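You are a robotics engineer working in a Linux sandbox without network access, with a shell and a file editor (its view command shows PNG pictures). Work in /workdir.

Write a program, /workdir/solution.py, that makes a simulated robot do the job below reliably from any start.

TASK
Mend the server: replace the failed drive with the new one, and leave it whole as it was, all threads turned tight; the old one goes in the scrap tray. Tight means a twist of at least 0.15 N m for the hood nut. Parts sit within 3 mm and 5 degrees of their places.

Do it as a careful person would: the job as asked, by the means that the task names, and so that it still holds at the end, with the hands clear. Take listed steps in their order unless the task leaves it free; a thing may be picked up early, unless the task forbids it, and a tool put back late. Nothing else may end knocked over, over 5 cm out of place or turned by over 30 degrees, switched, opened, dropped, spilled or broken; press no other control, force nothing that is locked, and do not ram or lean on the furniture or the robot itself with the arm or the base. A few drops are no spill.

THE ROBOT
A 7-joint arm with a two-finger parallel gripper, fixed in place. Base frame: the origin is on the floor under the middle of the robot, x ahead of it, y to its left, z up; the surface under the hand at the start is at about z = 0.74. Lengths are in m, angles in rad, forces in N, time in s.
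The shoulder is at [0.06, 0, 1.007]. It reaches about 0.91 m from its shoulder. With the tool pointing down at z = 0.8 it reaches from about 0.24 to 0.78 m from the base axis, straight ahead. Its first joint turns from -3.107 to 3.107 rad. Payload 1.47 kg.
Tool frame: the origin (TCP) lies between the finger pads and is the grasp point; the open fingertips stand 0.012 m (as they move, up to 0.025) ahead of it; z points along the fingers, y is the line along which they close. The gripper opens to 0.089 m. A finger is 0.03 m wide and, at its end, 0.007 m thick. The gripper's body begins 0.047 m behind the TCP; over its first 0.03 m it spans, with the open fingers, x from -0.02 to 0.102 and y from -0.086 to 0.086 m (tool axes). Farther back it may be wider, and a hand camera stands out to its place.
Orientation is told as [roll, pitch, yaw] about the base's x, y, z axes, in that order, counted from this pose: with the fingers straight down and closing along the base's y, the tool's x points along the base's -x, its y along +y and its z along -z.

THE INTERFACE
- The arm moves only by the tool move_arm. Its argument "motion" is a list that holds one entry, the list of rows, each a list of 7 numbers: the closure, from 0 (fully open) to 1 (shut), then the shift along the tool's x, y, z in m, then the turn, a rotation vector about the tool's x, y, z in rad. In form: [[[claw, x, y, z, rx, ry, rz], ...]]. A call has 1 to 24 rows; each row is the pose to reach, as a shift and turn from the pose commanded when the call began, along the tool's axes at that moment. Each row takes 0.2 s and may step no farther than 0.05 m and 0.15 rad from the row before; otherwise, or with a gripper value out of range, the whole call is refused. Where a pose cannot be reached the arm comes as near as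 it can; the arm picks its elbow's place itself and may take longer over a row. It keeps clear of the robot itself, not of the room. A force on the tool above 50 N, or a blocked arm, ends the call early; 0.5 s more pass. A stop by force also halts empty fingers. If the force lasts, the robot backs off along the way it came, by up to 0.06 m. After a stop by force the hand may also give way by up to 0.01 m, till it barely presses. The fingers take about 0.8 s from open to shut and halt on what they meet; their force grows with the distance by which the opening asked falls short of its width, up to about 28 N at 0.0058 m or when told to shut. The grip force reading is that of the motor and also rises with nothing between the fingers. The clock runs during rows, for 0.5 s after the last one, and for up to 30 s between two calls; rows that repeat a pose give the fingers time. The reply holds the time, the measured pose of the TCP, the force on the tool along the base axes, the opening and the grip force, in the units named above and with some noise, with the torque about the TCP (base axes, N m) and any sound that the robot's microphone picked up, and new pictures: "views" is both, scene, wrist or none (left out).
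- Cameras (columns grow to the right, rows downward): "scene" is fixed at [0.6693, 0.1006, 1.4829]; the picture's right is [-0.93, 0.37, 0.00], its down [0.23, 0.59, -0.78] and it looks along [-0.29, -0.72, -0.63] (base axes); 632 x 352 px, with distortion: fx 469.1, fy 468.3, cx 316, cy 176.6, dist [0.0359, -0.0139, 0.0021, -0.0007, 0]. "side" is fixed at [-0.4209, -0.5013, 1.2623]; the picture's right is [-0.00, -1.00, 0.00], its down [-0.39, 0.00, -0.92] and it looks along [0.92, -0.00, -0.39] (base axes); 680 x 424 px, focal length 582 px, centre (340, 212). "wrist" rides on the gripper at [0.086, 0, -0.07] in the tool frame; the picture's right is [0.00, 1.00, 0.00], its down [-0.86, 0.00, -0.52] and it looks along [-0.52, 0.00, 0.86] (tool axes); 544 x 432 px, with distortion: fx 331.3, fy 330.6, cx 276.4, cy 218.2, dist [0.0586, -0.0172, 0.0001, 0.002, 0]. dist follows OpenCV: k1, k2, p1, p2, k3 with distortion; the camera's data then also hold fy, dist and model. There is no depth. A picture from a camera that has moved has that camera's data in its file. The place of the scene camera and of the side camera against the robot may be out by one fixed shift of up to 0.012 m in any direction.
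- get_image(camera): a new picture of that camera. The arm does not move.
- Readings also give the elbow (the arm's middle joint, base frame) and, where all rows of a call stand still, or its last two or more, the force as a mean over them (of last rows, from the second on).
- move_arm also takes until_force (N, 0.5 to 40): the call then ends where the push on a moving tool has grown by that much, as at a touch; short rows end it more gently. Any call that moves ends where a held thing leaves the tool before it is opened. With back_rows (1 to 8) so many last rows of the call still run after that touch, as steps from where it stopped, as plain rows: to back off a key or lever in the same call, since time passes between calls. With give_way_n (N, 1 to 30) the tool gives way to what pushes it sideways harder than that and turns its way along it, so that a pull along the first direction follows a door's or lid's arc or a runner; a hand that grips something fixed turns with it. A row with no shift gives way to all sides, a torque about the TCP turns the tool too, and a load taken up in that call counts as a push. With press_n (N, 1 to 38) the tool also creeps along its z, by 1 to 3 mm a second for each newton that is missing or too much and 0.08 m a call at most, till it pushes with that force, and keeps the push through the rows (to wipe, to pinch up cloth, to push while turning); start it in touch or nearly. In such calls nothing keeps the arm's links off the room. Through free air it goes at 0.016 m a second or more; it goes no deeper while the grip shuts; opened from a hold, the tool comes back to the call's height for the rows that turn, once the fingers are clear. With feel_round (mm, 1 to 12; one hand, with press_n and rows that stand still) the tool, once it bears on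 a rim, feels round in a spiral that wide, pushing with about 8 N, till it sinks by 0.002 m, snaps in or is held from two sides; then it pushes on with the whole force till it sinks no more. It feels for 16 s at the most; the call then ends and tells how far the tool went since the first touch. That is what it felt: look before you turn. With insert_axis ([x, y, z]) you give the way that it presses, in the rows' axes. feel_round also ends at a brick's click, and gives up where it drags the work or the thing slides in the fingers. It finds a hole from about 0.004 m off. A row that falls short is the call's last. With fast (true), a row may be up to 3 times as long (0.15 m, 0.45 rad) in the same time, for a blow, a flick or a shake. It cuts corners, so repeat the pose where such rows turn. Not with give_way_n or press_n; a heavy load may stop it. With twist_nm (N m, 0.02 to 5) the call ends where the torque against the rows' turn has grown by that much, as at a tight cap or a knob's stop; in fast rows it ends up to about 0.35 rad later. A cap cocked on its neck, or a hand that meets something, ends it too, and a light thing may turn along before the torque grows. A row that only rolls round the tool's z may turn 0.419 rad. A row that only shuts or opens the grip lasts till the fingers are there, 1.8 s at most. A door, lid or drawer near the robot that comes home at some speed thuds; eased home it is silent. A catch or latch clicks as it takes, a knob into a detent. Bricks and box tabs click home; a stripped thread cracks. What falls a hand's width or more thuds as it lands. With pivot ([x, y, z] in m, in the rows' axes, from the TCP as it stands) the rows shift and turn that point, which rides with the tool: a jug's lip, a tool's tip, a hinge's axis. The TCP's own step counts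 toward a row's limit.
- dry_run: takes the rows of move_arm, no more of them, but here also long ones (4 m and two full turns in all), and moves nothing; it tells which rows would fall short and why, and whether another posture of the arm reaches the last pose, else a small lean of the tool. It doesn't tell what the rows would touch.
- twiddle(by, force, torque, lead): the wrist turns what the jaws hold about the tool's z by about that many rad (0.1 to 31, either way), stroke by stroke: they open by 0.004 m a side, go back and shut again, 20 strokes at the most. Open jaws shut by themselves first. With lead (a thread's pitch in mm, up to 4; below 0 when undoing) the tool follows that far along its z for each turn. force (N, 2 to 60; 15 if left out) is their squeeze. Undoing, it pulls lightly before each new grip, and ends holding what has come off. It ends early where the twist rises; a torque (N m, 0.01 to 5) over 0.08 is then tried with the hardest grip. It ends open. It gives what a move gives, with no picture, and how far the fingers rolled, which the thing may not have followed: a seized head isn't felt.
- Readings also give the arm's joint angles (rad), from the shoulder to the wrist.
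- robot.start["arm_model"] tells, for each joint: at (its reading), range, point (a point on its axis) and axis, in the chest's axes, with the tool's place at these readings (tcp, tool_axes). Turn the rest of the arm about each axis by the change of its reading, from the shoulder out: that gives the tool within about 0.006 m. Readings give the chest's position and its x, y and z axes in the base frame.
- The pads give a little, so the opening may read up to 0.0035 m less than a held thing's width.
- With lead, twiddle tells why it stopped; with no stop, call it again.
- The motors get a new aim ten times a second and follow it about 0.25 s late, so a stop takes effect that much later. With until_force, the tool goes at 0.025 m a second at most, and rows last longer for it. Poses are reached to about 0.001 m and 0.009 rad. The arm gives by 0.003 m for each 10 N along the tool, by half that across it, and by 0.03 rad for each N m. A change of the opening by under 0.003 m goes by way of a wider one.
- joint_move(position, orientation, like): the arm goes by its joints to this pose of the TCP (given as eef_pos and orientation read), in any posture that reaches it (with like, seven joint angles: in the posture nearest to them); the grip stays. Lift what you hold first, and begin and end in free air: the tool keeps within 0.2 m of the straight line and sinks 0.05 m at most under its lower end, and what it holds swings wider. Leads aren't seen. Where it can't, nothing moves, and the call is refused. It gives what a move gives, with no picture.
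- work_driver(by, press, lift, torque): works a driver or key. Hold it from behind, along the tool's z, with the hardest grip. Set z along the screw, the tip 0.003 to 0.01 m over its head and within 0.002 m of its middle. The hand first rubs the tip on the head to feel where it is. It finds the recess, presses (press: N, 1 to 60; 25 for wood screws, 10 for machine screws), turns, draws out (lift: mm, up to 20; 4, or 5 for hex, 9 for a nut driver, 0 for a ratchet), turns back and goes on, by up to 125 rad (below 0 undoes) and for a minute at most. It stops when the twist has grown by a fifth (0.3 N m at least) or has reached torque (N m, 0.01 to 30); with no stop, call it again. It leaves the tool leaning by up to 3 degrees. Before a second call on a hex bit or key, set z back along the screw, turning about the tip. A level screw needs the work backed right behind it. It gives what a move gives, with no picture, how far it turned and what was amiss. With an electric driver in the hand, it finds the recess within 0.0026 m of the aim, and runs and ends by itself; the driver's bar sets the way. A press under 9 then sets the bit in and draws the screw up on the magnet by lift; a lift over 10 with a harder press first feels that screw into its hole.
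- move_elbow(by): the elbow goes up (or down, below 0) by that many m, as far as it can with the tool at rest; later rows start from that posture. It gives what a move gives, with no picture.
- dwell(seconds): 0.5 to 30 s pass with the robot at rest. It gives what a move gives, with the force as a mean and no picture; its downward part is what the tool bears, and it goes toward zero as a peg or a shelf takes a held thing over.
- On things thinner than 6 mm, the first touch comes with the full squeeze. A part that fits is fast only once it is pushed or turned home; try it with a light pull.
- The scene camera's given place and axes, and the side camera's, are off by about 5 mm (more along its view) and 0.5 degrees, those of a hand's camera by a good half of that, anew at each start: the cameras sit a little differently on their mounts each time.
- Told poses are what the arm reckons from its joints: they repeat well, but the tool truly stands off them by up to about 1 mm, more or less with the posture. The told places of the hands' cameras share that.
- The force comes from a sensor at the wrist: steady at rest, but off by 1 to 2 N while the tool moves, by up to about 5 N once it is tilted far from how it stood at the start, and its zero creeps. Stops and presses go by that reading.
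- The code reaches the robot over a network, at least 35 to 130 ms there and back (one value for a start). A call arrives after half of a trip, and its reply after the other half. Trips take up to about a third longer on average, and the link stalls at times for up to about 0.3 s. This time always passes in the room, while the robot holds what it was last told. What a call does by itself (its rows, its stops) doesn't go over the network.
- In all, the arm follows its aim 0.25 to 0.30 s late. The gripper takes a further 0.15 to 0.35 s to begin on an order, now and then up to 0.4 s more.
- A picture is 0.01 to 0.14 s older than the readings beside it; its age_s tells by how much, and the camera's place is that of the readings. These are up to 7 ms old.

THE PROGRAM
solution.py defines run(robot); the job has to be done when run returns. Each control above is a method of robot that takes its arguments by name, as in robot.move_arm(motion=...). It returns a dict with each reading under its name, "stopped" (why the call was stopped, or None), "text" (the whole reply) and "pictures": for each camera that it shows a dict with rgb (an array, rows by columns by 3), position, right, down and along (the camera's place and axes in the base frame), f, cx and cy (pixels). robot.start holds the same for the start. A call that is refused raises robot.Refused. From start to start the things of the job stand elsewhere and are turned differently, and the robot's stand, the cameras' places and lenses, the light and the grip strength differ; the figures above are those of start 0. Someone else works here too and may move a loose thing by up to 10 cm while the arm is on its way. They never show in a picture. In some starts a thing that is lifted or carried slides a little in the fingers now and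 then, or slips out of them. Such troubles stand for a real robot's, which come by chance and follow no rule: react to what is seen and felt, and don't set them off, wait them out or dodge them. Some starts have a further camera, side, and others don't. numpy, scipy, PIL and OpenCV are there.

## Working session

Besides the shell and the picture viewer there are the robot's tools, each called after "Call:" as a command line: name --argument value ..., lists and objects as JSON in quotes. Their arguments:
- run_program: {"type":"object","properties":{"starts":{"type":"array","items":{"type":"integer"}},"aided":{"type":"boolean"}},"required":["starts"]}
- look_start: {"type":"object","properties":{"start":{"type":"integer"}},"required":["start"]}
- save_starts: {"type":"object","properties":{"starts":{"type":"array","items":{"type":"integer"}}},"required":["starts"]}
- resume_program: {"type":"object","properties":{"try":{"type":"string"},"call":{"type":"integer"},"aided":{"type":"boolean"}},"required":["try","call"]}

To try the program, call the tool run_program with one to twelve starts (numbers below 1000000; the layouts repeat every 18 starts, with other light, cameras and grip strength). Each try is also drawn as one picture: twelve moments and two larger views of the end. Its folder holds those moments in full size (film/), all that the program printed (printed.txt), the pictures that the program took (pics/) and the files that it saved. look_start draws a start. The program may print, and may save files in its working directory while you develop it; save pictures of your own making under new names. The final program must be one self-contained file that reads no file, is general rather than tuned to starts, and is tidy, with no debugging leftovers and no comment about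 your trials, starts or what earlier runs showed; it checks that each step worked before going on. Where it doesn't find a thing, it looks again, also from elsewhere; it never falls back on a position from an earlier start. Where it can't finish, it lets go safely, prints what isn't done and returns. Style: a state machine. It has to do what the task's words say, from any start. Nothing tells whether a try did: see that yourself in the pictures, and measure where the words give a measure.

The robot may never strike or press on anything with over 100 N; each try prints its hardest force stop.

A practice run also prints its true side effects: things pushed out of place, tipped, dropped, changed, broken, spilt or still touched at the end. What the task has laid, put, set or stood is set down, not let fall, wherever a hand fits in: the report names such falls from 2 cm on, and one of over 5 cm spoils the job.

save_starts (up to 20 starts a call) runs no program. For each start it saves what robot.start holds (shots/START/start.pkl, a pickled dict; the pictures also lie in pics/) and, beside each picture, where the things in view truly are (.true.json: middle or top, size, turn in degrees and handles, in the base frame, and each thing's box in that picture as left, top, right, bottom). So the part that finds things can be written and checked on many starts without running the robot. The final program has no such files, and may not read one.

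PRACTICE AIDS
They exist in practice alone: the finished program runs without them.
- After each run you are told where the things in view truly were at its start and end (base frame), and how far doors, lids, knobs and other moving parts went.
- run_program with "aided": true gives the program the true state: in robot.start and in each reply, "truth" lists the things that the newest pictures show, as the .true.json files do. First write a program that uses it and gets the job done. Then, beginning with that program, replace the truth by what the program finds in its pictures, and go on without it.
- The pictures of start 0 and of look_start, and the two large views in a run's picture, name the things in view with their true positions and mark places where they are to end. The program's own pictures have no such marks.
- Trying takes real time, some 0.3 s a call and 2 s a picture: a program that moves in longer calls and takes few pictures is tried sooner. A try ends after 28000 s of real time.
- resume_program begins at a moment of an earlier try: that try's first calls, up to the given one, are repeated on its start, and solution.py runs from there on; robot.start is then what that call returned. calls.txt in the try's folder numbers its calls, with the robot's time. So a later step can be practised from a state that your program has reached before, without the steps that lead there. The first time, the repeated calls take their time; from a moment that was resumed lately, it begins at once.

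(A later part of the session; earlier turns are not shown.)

```bash
cd /workdir && cat build.sh && wc src/*.py && cat src/a_vision.py
```

```text
#!/bin/sh
cd /workdir
if [ "$1" = final ]; then cat src/a_vision.py src/b_job.py > solution.py; else cat src/a_vision.py src/b_job.py src/z_debug.py $1 > solution.py; fi
python -m py_compile solution.py && wc -l solution.py
  827  4793 37426 src/a_vision.py
  776  3780 36187 src/b_job.py
   80   682  5264 src/z_debug.py
 1683  9255 78877 total
"""Swaps the failed drive of a server for the new one.

A thing is found by matching a model of its edges to a picture. Each model has its origin in
the middle of the thing's top, with z up. The server's frame is that of its seated hood: x runs
along it toward the nut and y from its front to its back. Lengths are in m, angles in rad.
"""
import math
from collections import Counter, namedtuple
from dataclasses import dataclass
from enum import IntEnum
from functools import cache, cached_property, partial
from itertools import product

import cv2
import numpy as np
from scipy.ndimage import distance_transform_edt, gaussian_filter1d, maximum_filter, minimum_filter
from scipy.spatial.transform import Rotation

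UP = np.array([0.0, 0.0, 1.0])
RED, GREEN, BLUE = np.eye(3)
GREY = np.ones(3) / 3
YAWS = [k * math.pi / 6 for k in sorted(range(-5, 7), key=abs)]
CELL = 0.005

# The robot
FINGERS_DOWN = np.diag([-1.0, 1.0, -1.0])
SHOULDER = np.array([0.06, 0.0, 1.007])
WRIST = (0, 0, -0.247)
FULL_OPENING = 0.089
PADS = (0, 0, 0.015)  # the point of the tool about which a held thing swings
FACING = -math.pi / 2  # the hand's yaw against the server's, with the camera on the far side
TABLE_HEIGHT = 0.74

# The parts
BOARD_THICKNESS = 0.008
SERVER_HALF = (0.082, 0.052)
SERVER_HEIGHT = 0.142
HOOD_HEIGHT = 0.042
HANDLE_X = -0.004
STUD_X, STUD_HEIGHT = 0.06, 0.0128
NUT_RADIUS, NUT_HEIGHT, THREAD_LENGTH = 0.0126, 0.018, 0.006
KNURL_HEIGHT, BOSS_RADIUS = 0.0128, 0.008
BAYS_X = np.array([-0.06, -0.031, -0.002, 0.027])
TAB_LEVEL, DECK_LEVEL = -0.006, -0.038
DRIVE_LENGTH = 0.124
TRAY_HALF, TRAY_HEIGHT, TRAY_WALL = (0.058, 0.078), 0.028, 0.004
STAND_HEIGHT = 0.034


# ---------------------------------------------------------------- geometry

def rot(vector):
    return Rotation.from_rotvec(vector).as_matrix()


def unit(v):
    return v / np.maximum(np.linalg.norm(v, axis=-1, keepdims=True), 1e-12)


def wrap(angle):
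    return (angle + math.pi) % math.tau - math.pi


def first(row):
    return row[0]


def azimuth(point):
    return math.atan2(point[1], point[0])


class Pose:
    """A place and a turn. Calling it maps points out of its frame, @ chains two poses."""

    def __init__(self, p, R=np.eye(3)):
        self.p, self.R = np.array(p, float), np.array(R, float)

    def __call__(self, points):
        return np.asarray(points, float) @ self.R.T + self.p

    def __matmul__(self, other):
        return Pose(self(other.p), self.R @ other.R)

    def inverse(self):
        return Pose(-self.R.T @ self.p, self.R.T)

    def nudged(self, d):
        return self @ Pose(d[:3], rot(d[3:]))

    def nudge_to(self, other):
        step = self.inverse() @ other
        return np.r_[step.p, Rotation.from_matrix(step.R).as_rotvec()]

    def raised(self, height):
        return Pose(self.p + UP * height, self.R)

    def at_height(self, z):
        return self.raised(z - self.p[2])

    def upright(self):
        return at(*self.p, self.yaw)

    @property
    def yaw(self):
        return math.atan2(-self.R[0, 1], self.R[1, 1])


def at(x, y, z, yaw=0.0):
    """An upright pose."""
    return Pose((x, y, z), rot(UP * yaw))


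def is_upright(pose):
    return pose.R[2, 2] > math.cos(0.01)


def hand(p, yaw, tilt=0.0):
    """A pose of the tool with the fingers down. A tilt above 0 raises the camera's side."""
    return Pose(p, rot(UP * yaw) @ rot((0, tilt, 0)) @ FINGERS_DOWN)


def fingertip(opening):
    """How far the fingertips stand ahead of the TCP; they move on an arc."""
    return math.sqrt(0.055 ** 2 - (opening / 2 - 0.009) ** 2) - 0.03


def corner_at(corner, yaw, tilt, width):
    """The tool's pose that has the lower corner of the tilted fingertips at a point."""
    turn = hand((0, 0, 0), yaw, tilt)
    return Pose(corner - turn((-0.015 * np.sign(tilt), 0, fingertip(width))), turn.R)


def backed_off(tool, distance):
    """The tool drawn back as nearly upward as a thing between its fingers allows."""
    closing = tool.R[:, 1]
    return Pose(tool.p + distance * unit(UP - closing[2] * closing), tool.R)


def grid(half_x, half_y, z=0.0, spacing=0.01):
    xs, ys = (np.linspace(-h, h, 2 * math.ceil(h / spacing) + 1) for h in (half_x, half_y))
    return np.stack(np.broadcast_arrays(*np.meshgrid(xs, ys), z), -1)


def block(half_x, half_y, top, bottom, x=0.0, y=0.0):
    """A box as its centre and its half sizes."""
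    return np.array([(x, y, (top + bottom) / 2), (half_x, half_y, abs(top - bottom) / 2)])


def walls(half, top, bottom, thickness):
    x, y = np.array(half) - thickness / 2
    return [wall for side in (-1, 1)
            for wall in (block(thickness / 2, half[1], top, bottom, x=side * x),
                         block(half[0], thickness / 2, top, bottom, y=side * y))]


def points_in(blocks):
    return np.vstack([(centre + grid(half[0], half[1], z)).reshape(-1, 3)
                      for centre, half in blocks
                      for z in np.linspace(-half[2], half[2], math.ceil(half[2] / 0.005) + 1)])


def gaps(points, blocks):
    """How far each point is outside the nearest of the blocks."""
    return np.min([(np.abs(points - centre) - half).max(-1) for centre, half in blocks], 0)


def hidden(eye, points, blocks):
    """Which points any of the blocks hides from the eye."""
    rays = points - eye
    rays = np.where(np.abs(rays) < 1e-9, 1e-9, rays)
    ends = np.array([[(centre + side * half - eye) / rays for centre, half in blocks]
                     for side in (-1, 1)])
    near, far = ends.min(0).max(-1), ends.max(0).min(-1)
    return ((near < far) & (near < 0.99) & (far > 0)).any(0)


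# ---------------------------------------------------------------- shapes

HOOD_SHELL = block(*SERVER_HALF, 0, -HOOD_HEIGHT)
HANDLE = block(0.025, 0.007, 0.022, 0, HANDLE_X)
HOOD_BLOCKS = [block(*SERVER_HALF, 0, -0.002), HANDLE, *walls(SERVER_HALF, 0, -HOOD_HEIGHT, 0.002)]
NUT_BLOCK = block(NUT_RADIUS, NUT_RADIUS, 0, -NUT_HEIGHT)
TAB = block(0.005, 0.01665, 0, -0.02, y=0.00335)
WHITE_TIP = block(0.0049, 0.0033, 0, -0.02, y=-0.0166)
CASE = block(0.0085, 0.038, -0.02, -0.12)
LABELS = block(0.0085, 0.0341, -0.025, -0.114)
DRIVE_BLOCKS = [TAB, WHITE_TIP, CASE, block(0.006, 0.03, -0.12, -DRIVE_LENGTH)]
STAND_BLOCKS = walls((0.015, 0.045), STAND_HEIGHT - DRIVE_LENGTH, -DRIVE_LENGTH, 0.005)
TRAY_BLOCKS = [block(*TRAY_HALF, TRAY_WALL - TRAY_HEIGHT, -TRAY_HEIGHT),
               *walls(TRAY_HALF, 0, -TRAY_HEIGHT, TRAY_WALL)]
BENCH_BLOCKS = [block(0.42, 0.178, -SERVER_HEIGHT, -0.3, y=-0.02),
                block(0.7, 0.4, -SERVER_HEIGHT - BOARD_THICKNESS, -0.3)]
SERVER_BLOCKS = [*walls(SERVER_HALF, -HOOD_HEIGHT - 0.002, -SERVER_HEIGHT, 0.012),
                 block(0.021, 0.048, DECK_LEVEL, -SERVER_HEIGHT, 0.058),
                 block(0.006, 0.006, -0.004, DECK_LEVEL, STUD_X),
                 block(0.002, 0.002, STUD_HEIGHT, -0.004, STUD_X)]
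LEAFLET = Pose((0, 0.175, -0.15), rot((-0.6, 0, 0)))  # it leans back behind the board
LEAFLET_BLOCK = block(0.35, 0.1, 0.33, 0, y=0.1)
OFF_THE_TABLE = block(0.7, 0.2, -0.15, -0.155, y=-0.44)


def finger_blocks(opening):
    y, z = opening / 2, fingertip(opening)
    return [part for side in (-1, 1)
            for part in (block(0.015, 0.004, z, z - 0.06, y=side * (y + 0.004)),
                         block(0.017, 0.012, z - 0.022, z - 0.08, y=side * (y + 0.02)))]


@cache
def hand_points(opening):
    """Points in the fingers, and points in the gripper's body, the wrist and the camera."""
    body = [block(0.02, 0.05 + 0.4 * opening, -0.047, -0.08),
            block(0.05, 0.05, -0.08, -0.25, -0.008), block(0.02, 0.016, -0.062, -0.1, 0.085)]
    points = points_in(body)
    return points_in(finger_blocks(opening)), points[gaps(points, body) > -0.001]


# ---------------------------------------------------------------- edges
# A model gives the edges that show from an eye at a point of its frame, as rows of: a point,
# the edge's direction, the side that is brighter, and the mix of colours in which it is.

NO_EDGES = np.zeros((0, 12))


def line(a, b, bright, colour):
    a, b = np.array(a, float), np.array(b, float)
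    n = max(4, int(np.linalg.norm(b - a) / 0.002))
    shares = np.arange(1, n + 1)[:, None] / (n + 1)
    return np.c_[a + shares * (b - a), np.tile([*unit(b - a), *bright, *colour], (n, 1))]


def circle(centre, radius, colour):
    angles = np.linspace(0, math.tau, 48, endpoint=False)
    out = np.c_[np.cos(angles), np.sin(angles), 0 * angles]
    return np.c_[centre + radius * out, np.cross(UP, out), -out, np.tile(colour, (48, 1))]


def face(eye, box, colour, axis=None):
    """The rim of a box's face: the one across an axis, or else the one most toward the eye."""
    centre, half = box
    k = np.abs(eye - centre).argmax() if axis is None else axis
    middle = centre + np.sign(eye - centre) * half * np.eye(3)[k]
    u, v = np.delete(np.diag(half), k, 0)
    return np.vstack([line(middle + out - along, middle + out + along, -unit(out), colour)
                      for out, along in ((u, v), (-u, v), (v, u), (-v, u))])


def outline(eye, box, colour, crease=None):
    """The outline of a box, and the creases round its top."""
    (centre, half), axes, edges = box, np.eye(3), [NO_EDGES]
    for k, i, j in ((0, 1, 2), (1, 0, 2), (2, 0, 1)):
        for si, sj in ((1, 1), (-1, 1), (1, -1), (-1, -1)):
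            middle = centre + si * half[i] * axes[i] + sj * half[j] * axes[j]
            ends = middle - half[k] * axes[k], middle + half[k] * axes[k]
            sees_i, sees_j = si * (eye - middle)[i] > 0, sj * (eye - middle)[j] > 0
            if sees_i != sees_j:
                edges.append(line(*ends, -si * axes[i] - sj * axes[j], colour))
            elif sees_i and crease is not None and j == 2 and sj > 0:
                edges.append(line(*ends, -si * axes[i], crease))
    return np.vstack(edges)


def drum(eye, radius, top, bottom, colour, crease=None):
    """The outline of an upright cylinder, and the crease round its top."""
    edges = []
    for z, side in ((top, 1), (bottom, -1)):
        rim = circle((0, 0, z), radius, colour)
        sees_wall = (rim[:, 6:9] * (eye - rim[:, :3])).sum(1) < 0
        sees_end = side * (eye[2] - z) > 0
        if sees_end and side > 0 and crease is not None:
            edges.append(circle((0, 0, z), radius, crease)[sees_wall])
        rim[:, 8] = -side
        edges.append(rim[sees_wall != sees_end])
    if math.hypot(*eye[:2]) > radius:
        for side in (-1, 1):
            out = rot(UP * (azimuth(eye) + side * math.acos(radius / math.hypot(*eye[:2]))))[:, 0]
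            edges.append(line(radius * out + UP * top, radius * out + UP * bottom, -out, colour))
    return np.vstack(edges)


def finger_edges(opening):
    z, y, edges = fingertip(opening) - 0.0011, opening / 2, []
    for side in (-1, 1):
        tip = [(0.015, side * (y + dy), z) for dy in (0.003, 0.0065)]
        flank = [(0.015, side * (y + 0.0075), z - dz) for dz in (0.001, 0.013)]
        edges += [line(*tip, (0, 0, 1), GREY), line(*flank, (0, side, 0), GREY)]
    return np.vstack(edges)


def hood_top(eye):
    return face(eye, HOOD_SHELL, BLUE, 2)


def hood(eye):
    hole = circle((STUD_X, 0, 0), 0.0034, -BLUE)
    return np.vstack([face(eye, HOOD_SHELL, BLUE), hole if eye[2] > 0.03 else NO_EDGES])


def nut(eye):
    def clear_of(edges, radius, top, bottom):
        rays = edges[:, :3] + np.linspace(-0.03, 0.03, 61)[:, None, None] * unit(edges[:, :3] - eye)
        inside = (np.hypot(rays[..., 0], rays[..., 1]) < radius) & (rays[..., 2] < top - 0.0002)
        return edges[~(inside & (rays[..., 2] > bottom + 0.0002)).any(0)]

    knurl, boss = (NUT_RADIUS, 0, -KNURL_HEIGHT), (BOSS_RADIUS, -KNURL_HEIGHT, -NUT_HEIGHT)
    hole = circle((0, 0, 0 if eye[2] > 0 else -NUT_HEIGHT), 0.0032, -BLUE)
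    return np.vstack([clear_of(drum(eye, *knurl, BLUE - RED, RED), *boss),
                      clear_of(drum(eye, *boss, BLUE - RED), *knurl),
                      hole if abs(unit(eye)[2]) > 0.6 else NO_EDGES])


def tab(colour, eye):
    edges = outline(eye, TAB, colour)
    return np.vstack([edges[edges[:, 1] > -0.0132], face(eye, WHITE_TIP, BLUE)])


def drive(colour, eye):
    case, knob = outline(eye, CASE, -RED, BLUE), tab(colour, eye)
    label = face(eye, LABELS, GREY, 0) if abs(unit(eye - LABELS[0])[0]) > 0.35 else NO_EDGES
    return np.vstack([case[~hidden(eye, case[:, :3], [TAB, WHITE_TIP])], label,
                      knob[~hidden(eye, knob[:, :3], [CASE])]])


def open_server(eye):
    rim = face(eye, block(0.0818, 0.0523, -0.0435, -0.0435), -RED, 2)
    rim[(rim[:, 6:9] * (eye - rim[:, :3])).sum(1) < 0, 9:] = GREY
    collar = circle((STUD_X, 0, -0.004), 0.00665, GREY)
    tips = [face(eye, WHITE_TIP + [bay.p, (0, 0, 0)], BLUE, 2) for bay in BAYS]
    return np.vstack([rim, collar, *tips])


def stud_tip(eye):
    return circle((0, 0, 0), 0.0018, GREY)


def tray(eye):
    return face(eye, block(*TRAY_HALF, 0, 0), GREEN - BLUE, 2)


# ---------------------------------------------------------------- paints
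# A shade is red and blue against green, and green: all as logarithms, less those of the work
# board. A thing's skin is rows of: a point, the area round it as a normal, and its paint.

SHADES = {"board": (0, 0, 0), "table": (-0.31, 0.32, -0.27), "yellow": (0, -0.62, 0.47),
          "dark grey": (-0.12, 0.15, -0.55), "pale grey": (-0.16, 0.19, 0.55),
          "blue": (-0.5, 0.67, 0), "green": (-0.7, -0.18, -0.3), "red": (0.53, 0.14, -0.1)}
Paint = IntEnum("Paint", "dark pale grey blue green red", start=0)


def shade(colours):
    red, green, blue = np.moveaxis(np.log(colours + 8), -1, 0)
    return np.stack([red - green, blue - green, green], -1)


def box_skin(box, paint, spacing, axes=range(3)):
    (centre, half), rows = box, []
    for k in axes:
        counts = np.where(np.arange(3) == k, 1, np.ceil(2 * half / spacing)).astype(int)
        cells = (np.indices(counts).reshape(3, -1).T + 0.5) / counts * 2 - 1
        area = 4 * np.delete(half, k).prod() / len(cells)
        for normal in (np.eye(3)[k], -np.eye(3)[k]):
            rows += [(*centre + half * (cell + normal), *area * normal, paint) for cell in cells]
    return np.array(rows)


def drive_skin(paint):
    return np.vstack([box_skin(TAB, paint, 0.009), box_skin(WHITE_TIP, Paint.pale, 0.01),
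                      box_skin(LABELS, Paint.pale, 0.016, [0]),
                      box_skin(CASE, Paint.dark, 0.014, [1, 2])])


def hood_skin():
    top = box_skin(HOOD_SHELL, Paint.pale, 0.02, [2])
    return np.vstack([top[top[:, 5] > 0], box_skin(HOOD_SHELL, Paint.grey, 0.02),
                      box_skin(HANDLE, Paint.dark, 0.014)])
< truncated lines 385-567 >
...ing = tool, opening
        self.screens = [(tool, finger_blocks(opening))] if tool else []
        self.focal = np.array([picture["f"], picture.get("fy", picture["f"])])
        self.centre = np.array([picture["cx"], picture["cy"]])
        self.distortion = picture.get("dist", np.zeros(5))

    def project(self, points):
        c = self.camera.inverse()(points)
        x, y = (np.clip(c[..., i] / np.maximum(c[..., 2], 1e-3), -1.5, 1.5) for i in (0, 1))
        k1, k2, p1, p2, k3 = self.distortion
        r2 = x * x + y * y
        gain = 1 + r2 * (k1 + r2 * (k2 + r2 * k3))
        u = x * gain + 2 * p1 * x * y + p2 * (r2 + 2 * x * x)
        v = y * gain + 2 * p2 * x * y + p1 * (r2 + 2 * y * y)
        return np.stack([u, v], -1) * self.focal + self.centre

    def sample(self, pixels):
        flat = pixels.astype(np.float32).reshape(len(pixels), -1, 2)
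        colours = cv2.remap(self.rgb, flat, None, cv2.INTER_LINEAR,
                            borderMode=cv2.BORDER_REPLICATE)
        return colours.reshape(*pixels.shape[:-1], 3)

    def shows(self, points):
        """Which points lie in the picture and not behind a finger or another known screen."""
        pixels = self.project(points)
        shown = ((pixels > 4) & (pixels < np.array(self.rgb.shape[1::-1]) - 5)).all(-1)
        for pose, blocks in self.screens:
            shown &= ~hidden(pose.inverse()(self.camera.p), pose.inverse()(points), blocks)
        return shown

    def colours(self, points):
        return self.sample(self.project(points)) + 1

    def tint(self, points, more, less):
        """How much more of one colour than of another the points have, from -1 to 1."""
        colours = self.colours(points)
        return np.percentile(colours @ (more - less) / (colours @ (more + less)), 75)

    def paints(self, board, covers):
        """For each paint, a picture of where it shows: from -1 for no, by 0 for unseen, to 1."""
        shades = shade(cv2.GaussianBlur(self.rgb, (0, 0), 0.8)) - board
        shades[..., 2] = np.clip(shades[..., 2], -0.55, 0.55)
        far = np.linalg.norm([(shades - known) * (1, 1, 0.18) for known in SHADES.values()], axis=-1)
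        seen = np.pad(np.ones(np.array(far.shape[1:]) - 2), 1)
        for pose, part in covers + [(self.tool, part) for part in finger_blocks(self.opening)]:
            pixels = self.project(pose(points_in([part])))
            cv2.fillConvexPoly(seen, cv2.convexHull(pixels.astype(np.int32)), 0)
        kinds = np.array([[paint.name in name for name in SHADES] for paint in Paint])
        return np.array([seen * np.clip((far[~kind].min(0) - far[kind].min(0)) / 0.06, -1, 1)
                         for kind in kinds], np.float32)

    def look_up(self, pictures, which, points):
        columns, rows = np.moveaxis(np.round(self.project(points)).astype(int), -1, 0)
        return pictures[which, rows.clip(0, len(self.rgb) - 1),
                        columns.clip(0, self.rgb.shape[1] - 1)]

    def edges_of(self, model, pose):
        """The model's edges in this view, thinned out evenly; none if most of it is unseen."""
        edges = model(pose.inverse()(self.camera.p))
        shown = self.shows(pose(edges[:, :3]))
        edges = edges[shown & (shown.sum() > 0.3 * len(edges))]
        cells = np.round(self.project(pose(edges[:, :3])) / 3)
        return edges[np.unique(cells, axis=0, return_index=True)[1]]

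    def match(self, edges, pose, reach):
        """Looks across each edge for a step in the picture, up to reach pixels away.

        Gives a function that tells by how many pixels the edges miss these steps at a pose.
        """
        points = edges[:, :3]
        pixels = self.project(pose(points))
        along = unit(self.project(pose(points + 1e-4 * edges[:, 3:6])) - pixels)
        across = along[:, ::-1] * (1, -1)
        bright = self.project(pose(points + 1e-4 * edges[:, 6:9])) - pixels
        across *= np.sign((across * bright).sum(1))[:, None]
        steps = np.arange(-reach - 3, reach + 3.1, 0.5)
        strips = (pixels[:, None, None] + steps[:, None, None] * across[:, None, None]
                  + np.arange(-1.5, 2)[:, None] * along[:, None, None])
        profile = (self.sample(strips).mean(2) * edges[:, None, 9:]).sum(2)
        slope = 2 * gaussian_filter1d(profile, 1.6, axis=1, order=1)[:, 5:-5]
        before, here, after, steps = slope[:, :-2], slope[:, 1:-1], slope[:, 2:], steps[6:-6]
        score = here * (here >= before) * (here > after) * (1 - 0.5 * (steps / reach) ** 2)
        offsets = steps + 0.25 * (before - after) / np.minimum(before - 2 * here + after, -1e-6)
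        found = pixels + across * offsets[np.arange(len(score)), score.argmax(1)][:, None]
        good = score.max(1) > 1.5
        points, found, across = points[good], found[good], across[good]
        return lambda trial: ((self.project(trial(points)) - found) * across).sum(1)

    def search(self, model, around, radius, turn, cell):
        """The upright poses at which the model's top matches best, best first.

        They lie on the level of a pose, within a radius of it and turned by up to an angle.
        """
        edges = model(UP)
        edges = edges[edges[:, 2] > edges[:, 2].max() - 0.003]
        edges = edges[np.unique(np.round(edges[:, :2] / cell), axis=0, return_index=True)[1]]
        size = math.ceil(np.linalg.norm(edges[:, :2], axis=1).max() / cell)
        places = grid(radius + size * cell, radius + size * cell, edges[:, 2].mean(), cell)
        plan, shown = self.colours(around(places)), self.shows(around(places))
        layers = []
        for colour in np.unique(edges[:, 9:], axis=0):
            image = cv2.GaussianBlur(plan @ colour, (0, 0), 1.0)
            slopes = np.array(np.gradient(image)[::-1])
            slopes *= shown / (np.hypot(*slopes) + 3)
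            layers.append((slopes.astype(np.float32), edges[(edges[:, 9:] == colour).all(1)]))
        yaws = np.linspace(-turn, turn, 2 * math.ceil(turn * size / 2) + 1)
        scores = np.zeros((len(yaws), *shown.shape), np.float32)
        for score, yaw in zip(scores, yaws):
            for slopes, part in layers:
                turned = at(0, 0, 0, yaw)
                columns, rows, _ = np.round(turned(part[:, :3]) / cell).astype(int).T + size
                for slope, bright in zip(slopes, turned(part[:, 6:9]).T):
                    kernel = np.zeros((2 * size + 1,) * 2, np.float32)
                    np.add.at(kernel, (rows, columns), bright)
                    score += cv2.filter2D(slope, -1, kernel, borderType=cv2.BORDER_CONSTANT)
        best = scores.max(0)
        peaks = np.argwhere((best == maximum_filter(best, size)) & (best > 0.1 * len(edges)))
        peaks = sorted(peaks, key=lambda peak: -best[tuple(peak)])[:8]
        return [around @ at(*places[r, c, :2], 0, yaws[scores[:, r, c].argmax()])
                for r, c in peaks]

    def locate(self, thing, around, radius, turn=math.pi):
        """The thing's pose on the level of a pose and within a radius of it, or None."""
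        turn = min(turn, thing.turn)
        guesses = [around] + self.search(thing.model, around, radius, turn, thing.cell)
        if turn == math.pi:
            guesses += [guess @ at(0, 0, 0, math.pi) for guess in guesses]
        return recognise([self], thing, guesses, thing.resting)

    def free_places(self, part, side, wish, now):
        """Poses, best first, in which a part would rest on a side on bare board near a wish.

        Where the part is now counts as bare.
        """
        spots = grid(0.3, 0.2, 0, CELL)
        hues, shown = unit(cv2.blur(self.colours(wish(spots)), (3, 3))), self.shows(wish(spots))
        bare = np.linalg.norm(hues - np.median(hues[shown], 0), axis=-1) < 0.07
        bare |= maximum_filter(hidden(now.inverse()(self.camera.p),
                                      (now.inverse() @ wish)(spots), part.blocks), 7)
        room, found = CELL * distance_transform_edt(np.pad(bare & shown, 1))[1:-1, 1:-1], []
        for yaw in YAWS:
            rest = part.resting_at(at(0, 0, 0, yaw), side)
            cells = np.round(rest(part.points)[:, 1::-1] / CELL).astype(int)
            cover = np.zeros(2 * np.abs(cells).max(0) + 1, np.uint8)
            cv2.fillConvexPoly(cover, cv2.convexHull((cells + np.abs(cells).max(0))[:, ::-1]
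                                                     .astype(np.int32)), 1)
            margin = minimum_filter(room, footprint=cover, mode="constant")
            worth = np.minimum(margin, 0.04) - 0.1 * np.linalg.norm(spots, axis=-1)
            for _ in range(3):
                best = np.unravel_index(np.where(margin > 0.012, worth, -1).argmax(), worth.shape)
                if margin[best] > 0.012:
                    found.append((0.002 * abs(yaw) - worth[best], wish @ Pose(spots[best]) @ rest))
                    margin[np.linalg.norm(spots - spots[best], axis=-1) < 0.06] = 0
        return [pose for _, pose in sorted(found, key=first)]


def fit(views, model, guess, spread, reaches=(10, 5, 3, 2), pivot=None):
    """The model's pose near a guess, and the share of its edges that the views show there."""
    x, pivot = np.zeros(6), pivot or guess.upright()
    lever = pivot.inverse() @ guess
    for reach in reaches:
        pose = pivot.nudged(x) @ lever
        edges = [view.edges_of(model, pose) for view in views]
        if min(map(len, edges)) < 6:
            return guess, 0.0
        parts = [view.match(seen, pose, reach) for view, seen in zip(views, edges)]

        def misses(nudge):
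            return np.concatenate([part(pivot.nudged(nudge) @ lever) for part in parts])

        x = robust_solve(misses, x, spread, reach / 2)
    return pivot.nudged(x) @ lever, np.sum(np.abs(misses(x)) < 1) / sum(map(len, edges))


def recognise(views, thing, guesses, spread):
    """The thing's pose that fits best near any of the guesses, or None if it isn't there."""
    fits = [fit(views, thing.model, guess, spread) for guess in guesses]
    fits = [(pose, share) for pose, share in fits if share > 0.6 and thing.check(views[0], pose)]
    return max(fits, key=lambda found: found[1])[0] if fits else None


# ---------------------------------------------------------------- finding a part that lies any way

def blurred(pictures, pixels):
    return np.array([cv2.GaussianBlur(picture, (0, 0), pixels) for picture in pictures])


def marks(views, paints, part, around, radius, heights):
    """Where, at these heights over a pose, the views best show the paint of a part's mark."""
    paint, (_, half) = part.mark
    spacing = np.median(half) / 2
    points = around(np.stack([grid(radius, radius, z, spacing)
                              for z in np.arange(*heights, spacing)]))
    votes = np.mean([view.look_up(blurred(np.maximum(seen[[paint]], 0), 1200 * spacing), 0, points)
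                     for view, seen in zip(views, paints)], 0)
    peaks = (votes == maximum_filter(votes, 7)) & (votes > 0.15)
    return points[peaks][np.argsort(-votes[peaks])]


def agreement(views, paints, skin, turns, places):
    """For many poses: how far each paint of the skin shows where it should, from -1 to 1.

    A pale face counts only as far as it faces up, to the light.
    """
    points = skin[:, :3] @ turns.transpose(0, 2, 1) + places[:, None]
    normals = skin[:, 3:6] @ turns.transpose(0, 2, 1)
    which = skin[:, 6].astype(int)
    lit = np.where(which == Paint.pale, np.clip(2 * unit(normals)[..., 2] - 0.6, 0, 1), 1)
    areas = np.array([np.maximum((normals * unit(view.camera.p - points)).sum(-1), 0) * lit
                      for view in views])
    shown = np.array([view.look_up(seen, which, points) for view, seen in zip(views, paints)])
    groups = which[:, None] == np.unique(which)
    whole = len(views) * np.linalg.norm(skin[:, 3:6], axis=1) @ groups
    return ((areas * shown).sum(0) @ groups / (areas.sum(0) @ groups + 0.2 * whole)).mean(1)


def likely_poses(views, paints, part, mark):
    """The poses with the part's mark near a point that agree best with the paints, for each of
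    its six sides up: of many turns at random, the best are varied in ever smaller steps."""
    random, (centre, half) = np.random.default_rng(0), part.mark[1]
    skin = part.skin - np.r_[centre, np.zeros(4)]
    turns = Rotation.random(3000, random).as_matrix()[:, None]
    places = mark + random.normal(size=(3000, 1, 3)) * (0.2, 0.2, 0.6) * np.median(half)
    sides = np.c_[turns[:, 0, 2], -turns[:, 0, 2]].argmax(1)
    for scale, kept in zip(0.72 ** np.arange(9), (8, 6, 4, 3, 3, 2, 2, 2, 2)):
        scores = agreement(views, [blurred(seen, 1 + 3 * scale) for seen in paints], skin,
                           turns.reshape(-1, 3, 3), places.reshape(-1, 3)).reshape(len(turns), -1)
        ranks = np.argsort(-scores.max(1))
        chosen = np.concatenate([ranks[sides[ranks] == side][:kept] for side in range(6)])
        best, sides = (chosen, scores.argmax(1)[chosen]), sides[chosen]
        steps = random.normal(size=(2, len(chosen), 30, 3)) * scale * (np.arange(30) > 0)[:, None]
        turns = rot(0.15 * steps[0].reshape(-1, 3)).reshape(-1, 30, 3, 3) @ turns[best][:, None]
        places = places[best][:, None] + 0.25 * np.median(half) * steps[1]
    return [Pose(p, R) @ Pose(-centre) for p, R in zip(places[:, 0], turns[:, 0])]


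def levelled(pose):
    """The pose with its most upright axis set exactly upright."""
    axis = pose.R[:, np.abs(pose.R[2]).argmax()]
    turn = Rotation.align_vectors(UP, axis * np.sign(axis[2]))[0]
    return Pose(pose.p, turn.as_matrix() @ pose.R)


def resting_pose(views, paints, part, mark, board, obstacles):
    """The part's pose that best fits the views and rests on something, or None."""
    points, centre = part.points, part.mark[1][0]

    def judged(guess, spread, reaches=(10, 5, 3, 2)):
        seeing = [view for view in views if len(view.edges_of(part.whole, guess)) >= 6]
        if len(seeing) < 2:
            return -1, guess
        pose, share = fit(seeing, part.whole, guess, spread, reaches)
        gap = min(gaps((place.inverse() @ pose)(points), blocks).min()
                  for place, blocks in obstacles)
        return share - 30 * np.clip(abs(gap) - 0.001, 0, 0.01) - 0.06 * (spread is ANY_WAY), pose

    def best(fits):
        return max(fits, key=first)

    fits = [judged(guess, ANY_WAY) for guess in likely_poses(views, paints, part, mark)]
    for side, yaw in product(part.sides, YAWS):
        rest = part.resting_at(board @ at(0, 0, 0, yaw), side)
        shift, coarse = mark - rest(centre), round(700 * np.median(part.mark[1][1]))
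        shift[2] *= shift[2] > 0.06
        fits.append(judged(Pose(rest.p + shift, rest.R), AT_ANY_LEVEL, (coarse, 10, 5, 3, 2)))
    pose = best(fits)[1]
    for twin in (pose, pose @ at(0, 0, 0, math.pi)):
        fits += [judged(twin, ANY_WAY), judged(levelled(twin), AT_ANY_LEVEL)]
    score, pose = best(fits)
    return pose if score > 0.5 else None
```

```bash
cd /workdir && sed -n 383,570p src/a_vision.py
```

```text
def has_nut(view, pose):
    return has_handle(view, pose) and is_blue(view, pose @ at(STUD_X, 0, NUT_HEIGHT))


def is_blue(view, pose):
    return view.tint(pose(grid(0.008, 0.008, -0.006, 0.004)), BLUE, RED) > 0.08


def is_green(view, pose):
    return view.tint(pose(grid(0.004, 0.014, 0, 0.002) + (0, 0.004, 0)), GREEN, RED) > 0.1


def is_red(view, pose):
    return view.tint(pose(grid(0.004, 0.014, 0, 0.002) + (0, 0.004, 0)), RED, GREEN) > 0.2


def has_tabs(view, pose):
    return sum(is_green(view, pose @ bay) for bay in BAYS) >= len(BAYS) - 1


def is_yellow(view, pose):
    return view.tint(pose(grid(0.05, 0.07, -0.02)), GREEN, BLUE) > 0.2


def any_colour(view, pose):
    return True


# ---------------------------------------------------------------- the things

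BAYS = [at(x, 0, TAB_LEVEL) for x in BAYS_X]
X_AXIS, Y_AXIS, _ = np.eye(3)
UPRIGHT, UPSIDE_DOWN = np.eye(3), rot(math.pi * X_AXIS)
X_UP, X_DOWN, Y_UP, Y_DOWN = (rot(axis * math.pi / 2)
                              for axis in (-Y_AXIS, Y_AXIS, X_AXIS, -X_AXIS))

# How far a fit may move a thing along and turn it about two level axes and the upright one.
ON_A_LEVEL = (0.005, 0.005, 0, 0, 0, 0.05)
AT_ANY_LEVEL = (0.005, 0.005, 0.005, 0, 0, 0.05)
ANY_WAY = (0.005, 0.005, 0.005, 0.05, 0.05, 0.05)
UP_AND_DOWN = (0, 0, 0.005, 0, 0, 0)
SLID = (0.0001, 0.0005, 0.005, 0, 0, 0)
SLID_AND_SWUNG = (0.002, 0.001, 0.005, 0.005, 0.05, 0.005)


@dataclass
class Grip:
    tool: Pose                  # the tool's pose in the frame of the thing
    width: float

    @property
    def opening(self):
        return min(self.width + 0.015, FULL_OPENING)


@dataclass(eq=False)
class Thing:
    name: str
    model: callable             # its edges when it stands upright
    check: callable             # tests its colours
    blocks: list = ()           # its shape
    cell: float = 0.0015        # how finely it is searched for
    turn: float = math.pi       # by how much it can turn before it looks the same
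    resting: tuple = ON_A_LEVEL


@dataclass(eq=False, kw_only=True)
class Part(Thing):
    """A thing that is carried, and so may come to lie any way."""

    whole: callable             # its edges from any side
    skin: np.ndarray
    mark: tuple                 # a paint and a block by which it is spotted
    sides: tuple                # the ways it can rest, the best for setting it down first
    grips: list                 # the grips in which the job is done
    pinches: list               # other places to hold it by: a point, an axis and a width
    play: tuple = SLID_AND_SWUNG
    spot: tuple = (0.15, -0.1)  # where on the board it is best put aside

    @cached_property
    def points(self):
        return points_in(self.blocks)

    def resting_at(self, spot, side):
        """Its pose when it rests in the middle of a spot."""
        points = self.points @ side.T
        middle = (points.min(0) + points.max(0)) / 2
        return spot @ Pose((-middle[0], -middle[1], -points[:, 2].min()), side)

    def grips_at(self, pose):
        """All grips from above on its pinches, with the fingertips clear of what it lies on."""
        floor, grips = pose(self.points)[:, 2].min() + 0.0015, []
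        for (point, axis, width), way in product(self.pinches, (1, -1)):
            y = way * pose.R @ axis
            if abs(y[2]) > 0.7:
                continue
            x = unit(np.cross(y, UP))
            for tilt in np.radians((0, 15, -15, 30, -30, 45, 55, 62)):
                turn = np.c_[x, y, np.cross(x, y)] @ rot((0, tilt, 0)) @ FINGERS_DOWN
                tool = Pose(pose(point) - turn[:, 2] * (fingertip(width) - 0.011), turn)
                lowest = tool(hand_points(width)[0])[:, 2].min()
                if lowest > floor - 0.014:
                    tool = backed_off(tool, max(floor - lowest, 0))
                    grips.append(Grip(pose.inverse() @ tool, width))
        return grips


def drive_part(name, colour, check, paint, sides, grips):
    pinches = ([((0, 0, z), Y_AXIS, 0.076) for z in (-0.06, -0.045, -0.08, -0.105)]
               + [((0, 0, z), Y_AXIS, 0.04) for z in (-0.007, -0.002)]
               + [((0, y, z), X_AXIS, 0.017) for z in (-0.045, -0.075, -0.11)
                  for y in (-0.025, 0.025)]
               + [((0, y, -0.006), X_AXIS, 0.01) for y in (0, -0.012, 0.012)])
    return Part(name, partial(tab, colour), check, DRIVE_BLOCKS, whole=partial(drive, colour),
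                skin=drive_skin(paint), mark=(paint, TAB), sides=sides, grips=grips,
                pinches=pinches)


CLOSED_SERVER = Thing("server", hood_top, has_nut, cell=0.004, resting=AT_ANY_LEVEL)
OPEN_SERVER = Thing("open server", open_server, has_tabs, turn=0.6)
STUD = Thing("stud", stud_tip, any_colour, cell=0.0005, turn=0)
TRAY = Thing("scrap tray", tray, is_yellow, TRAY_BLOCKS, 0.003, math.pi / 2)
NUT = Part(
    "nut", nut, is_blue, [NUT_BLOCK], turn=0, whole=nut, play=SLID,
    skin=box_skin(NUT_BLOCK, Paint.blue, 0.009), mark=(Paint.blue, NUT_BLOCK),
    sides=(UPRIGHT, X_UP, UPSIDE_DOWN),
    grips=[Grip(hand((0, 0, 0.009), FACING + yaw), 0.025) for yaw in YAWS],
    pinches=[(rot(UP * yaw) @ (x, 0, -KNURL_HEIGHT / 2), rot(UP * yaw) @ Y_AXIS, 0.025)
             for x in (0, -0.008, 0.008) for yaw in YAWS[:6]]
    + [((0, 0, -NUT_HEIGHT / 2), UP, NUT_HEIGHT)])
HOOD = Part(
    "hood", hood, has_handle, HOOD_BLOCKS, 0.003, math.pi / 2, AT_ANY_LEVEL, whole=hood,
    skin=hood_skin(), mark=(Paint.pale, HOOD_SHELL), spot=(-0.22, -0.02),
    sides=(UPRIGHT, Y_UP, Y_DOWN, UPSIDE_DOWN),
    grips=[Grip(hand((HANDLE_X, 0, 0.027), yaw), 0.014) for yaw in (math.pi, 0)],
    pinches=[((HANDLE_X, 0, 0.014), Y_AXIS, 0.014), ((HANDLE_X, 0, 0.014), X_AXIS, 0.05)]
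    + [((x, y, -0.028), X_AXIS, 0.002) for y in (0, -0.025, 0.025) for x in (-0.081, 0.081)])
OLD_DRIVE = drive_part(
    "failed drive", RED - GREEN, is_red, Paint.red, (X_UP, X_DOWN, UPRIGHT, Y_UP, Y_DOWN),
    [Grip(at(0, 0, 0, yaw) @ corner_at((-0.009, 0, -0.018), 0, -math.radians(30), 0.04), 0.04)
     for yaw in (0, math.pi)])
OLD_DRIVE.grips += [grip for side in (X_UP, X_DOWN)
                    for grip in OLD_DRIVE.grips_at(Pose((0, 0, 0), side))
                    if grip.width == 0.04 and grip.tool.R[2, 2] < -0.45]
NEW_DRIVE = drive_part(
    "new drive", GREEN - RED, is_green, Paint.green, (UPRIGHT, X_UP, X_DOWN, Y_UP, Y_DOWN),
    [Grip(corner_at((0, -0.014, -0.018), FACING, math.radians(20), 0.01), 0.01)])


# ---------------------------------------------------------------- pictures

def camera_axes(picture):
    axes = np.array([picture["right"], picture["down"], picture["along"]]).T
    return Rotation.from_matrix(axes).as_matrix()


def robust_solve(residuals, x, spread, scale):
    """Least squares that disregards outliers; spread is how far each unknown may be from 0."""
    x, spread = x.copy(), np.array(spread, float)
    free = np.flatnonzero(spread)
    prior = spread[free] ** -2
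    for _ in range(4):
        r = residuals(x)
        J = np.stack([residuals(x + 1e-6 * step) - r for step in np.eye(len(x))[free]], 1) / 1e-6
        weighted = J.T / (1 + (r / scale) ** 2) ** 2
        x[free] -= np.linalg.solve(weighted @ J + np.diag(prior), weighted @ r + prior * x[free])
    return x


class View:
    """A picture with the pose of its camera and, for the wrist, of the tool and its opening."""

    def __init__(self, picture, camera=None, tool=None, opening=None):
        self.rgb = picture["rgb"].astype(np.float32)
        self.camera = camera or Pose(picture["position"], camera_axes(picture))
        self.tool, self.opening = tool, opening
        self.screens = [(tool, finger_blocks(opening))] if tool else []
        self.focal = np.array([picture["f"], picture.get("fy", picture["f"])])
        self.centre = np.array([picture["cx"], picture["cy"]])
        self.distortion = picture.get("dist", np.zeros(5))

    def project(self, points):
        c = self.camera.inverse()(points)
        x, y = (np.clip(c[..., i] / np.maximum(c[..., 2], 1e-3), -1.5, 1.5) for i in (0, 1))
        k1, k2, p1, p2, k3 = self.distortion
        r2 = x * x + y * y
        gain = 1 + r2 * (k1 + r2 * (k2 + r2 * k3))
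        u = x * gain + 2 * p1 * x * y + p2 * (r2 + 2 * x * x)
```

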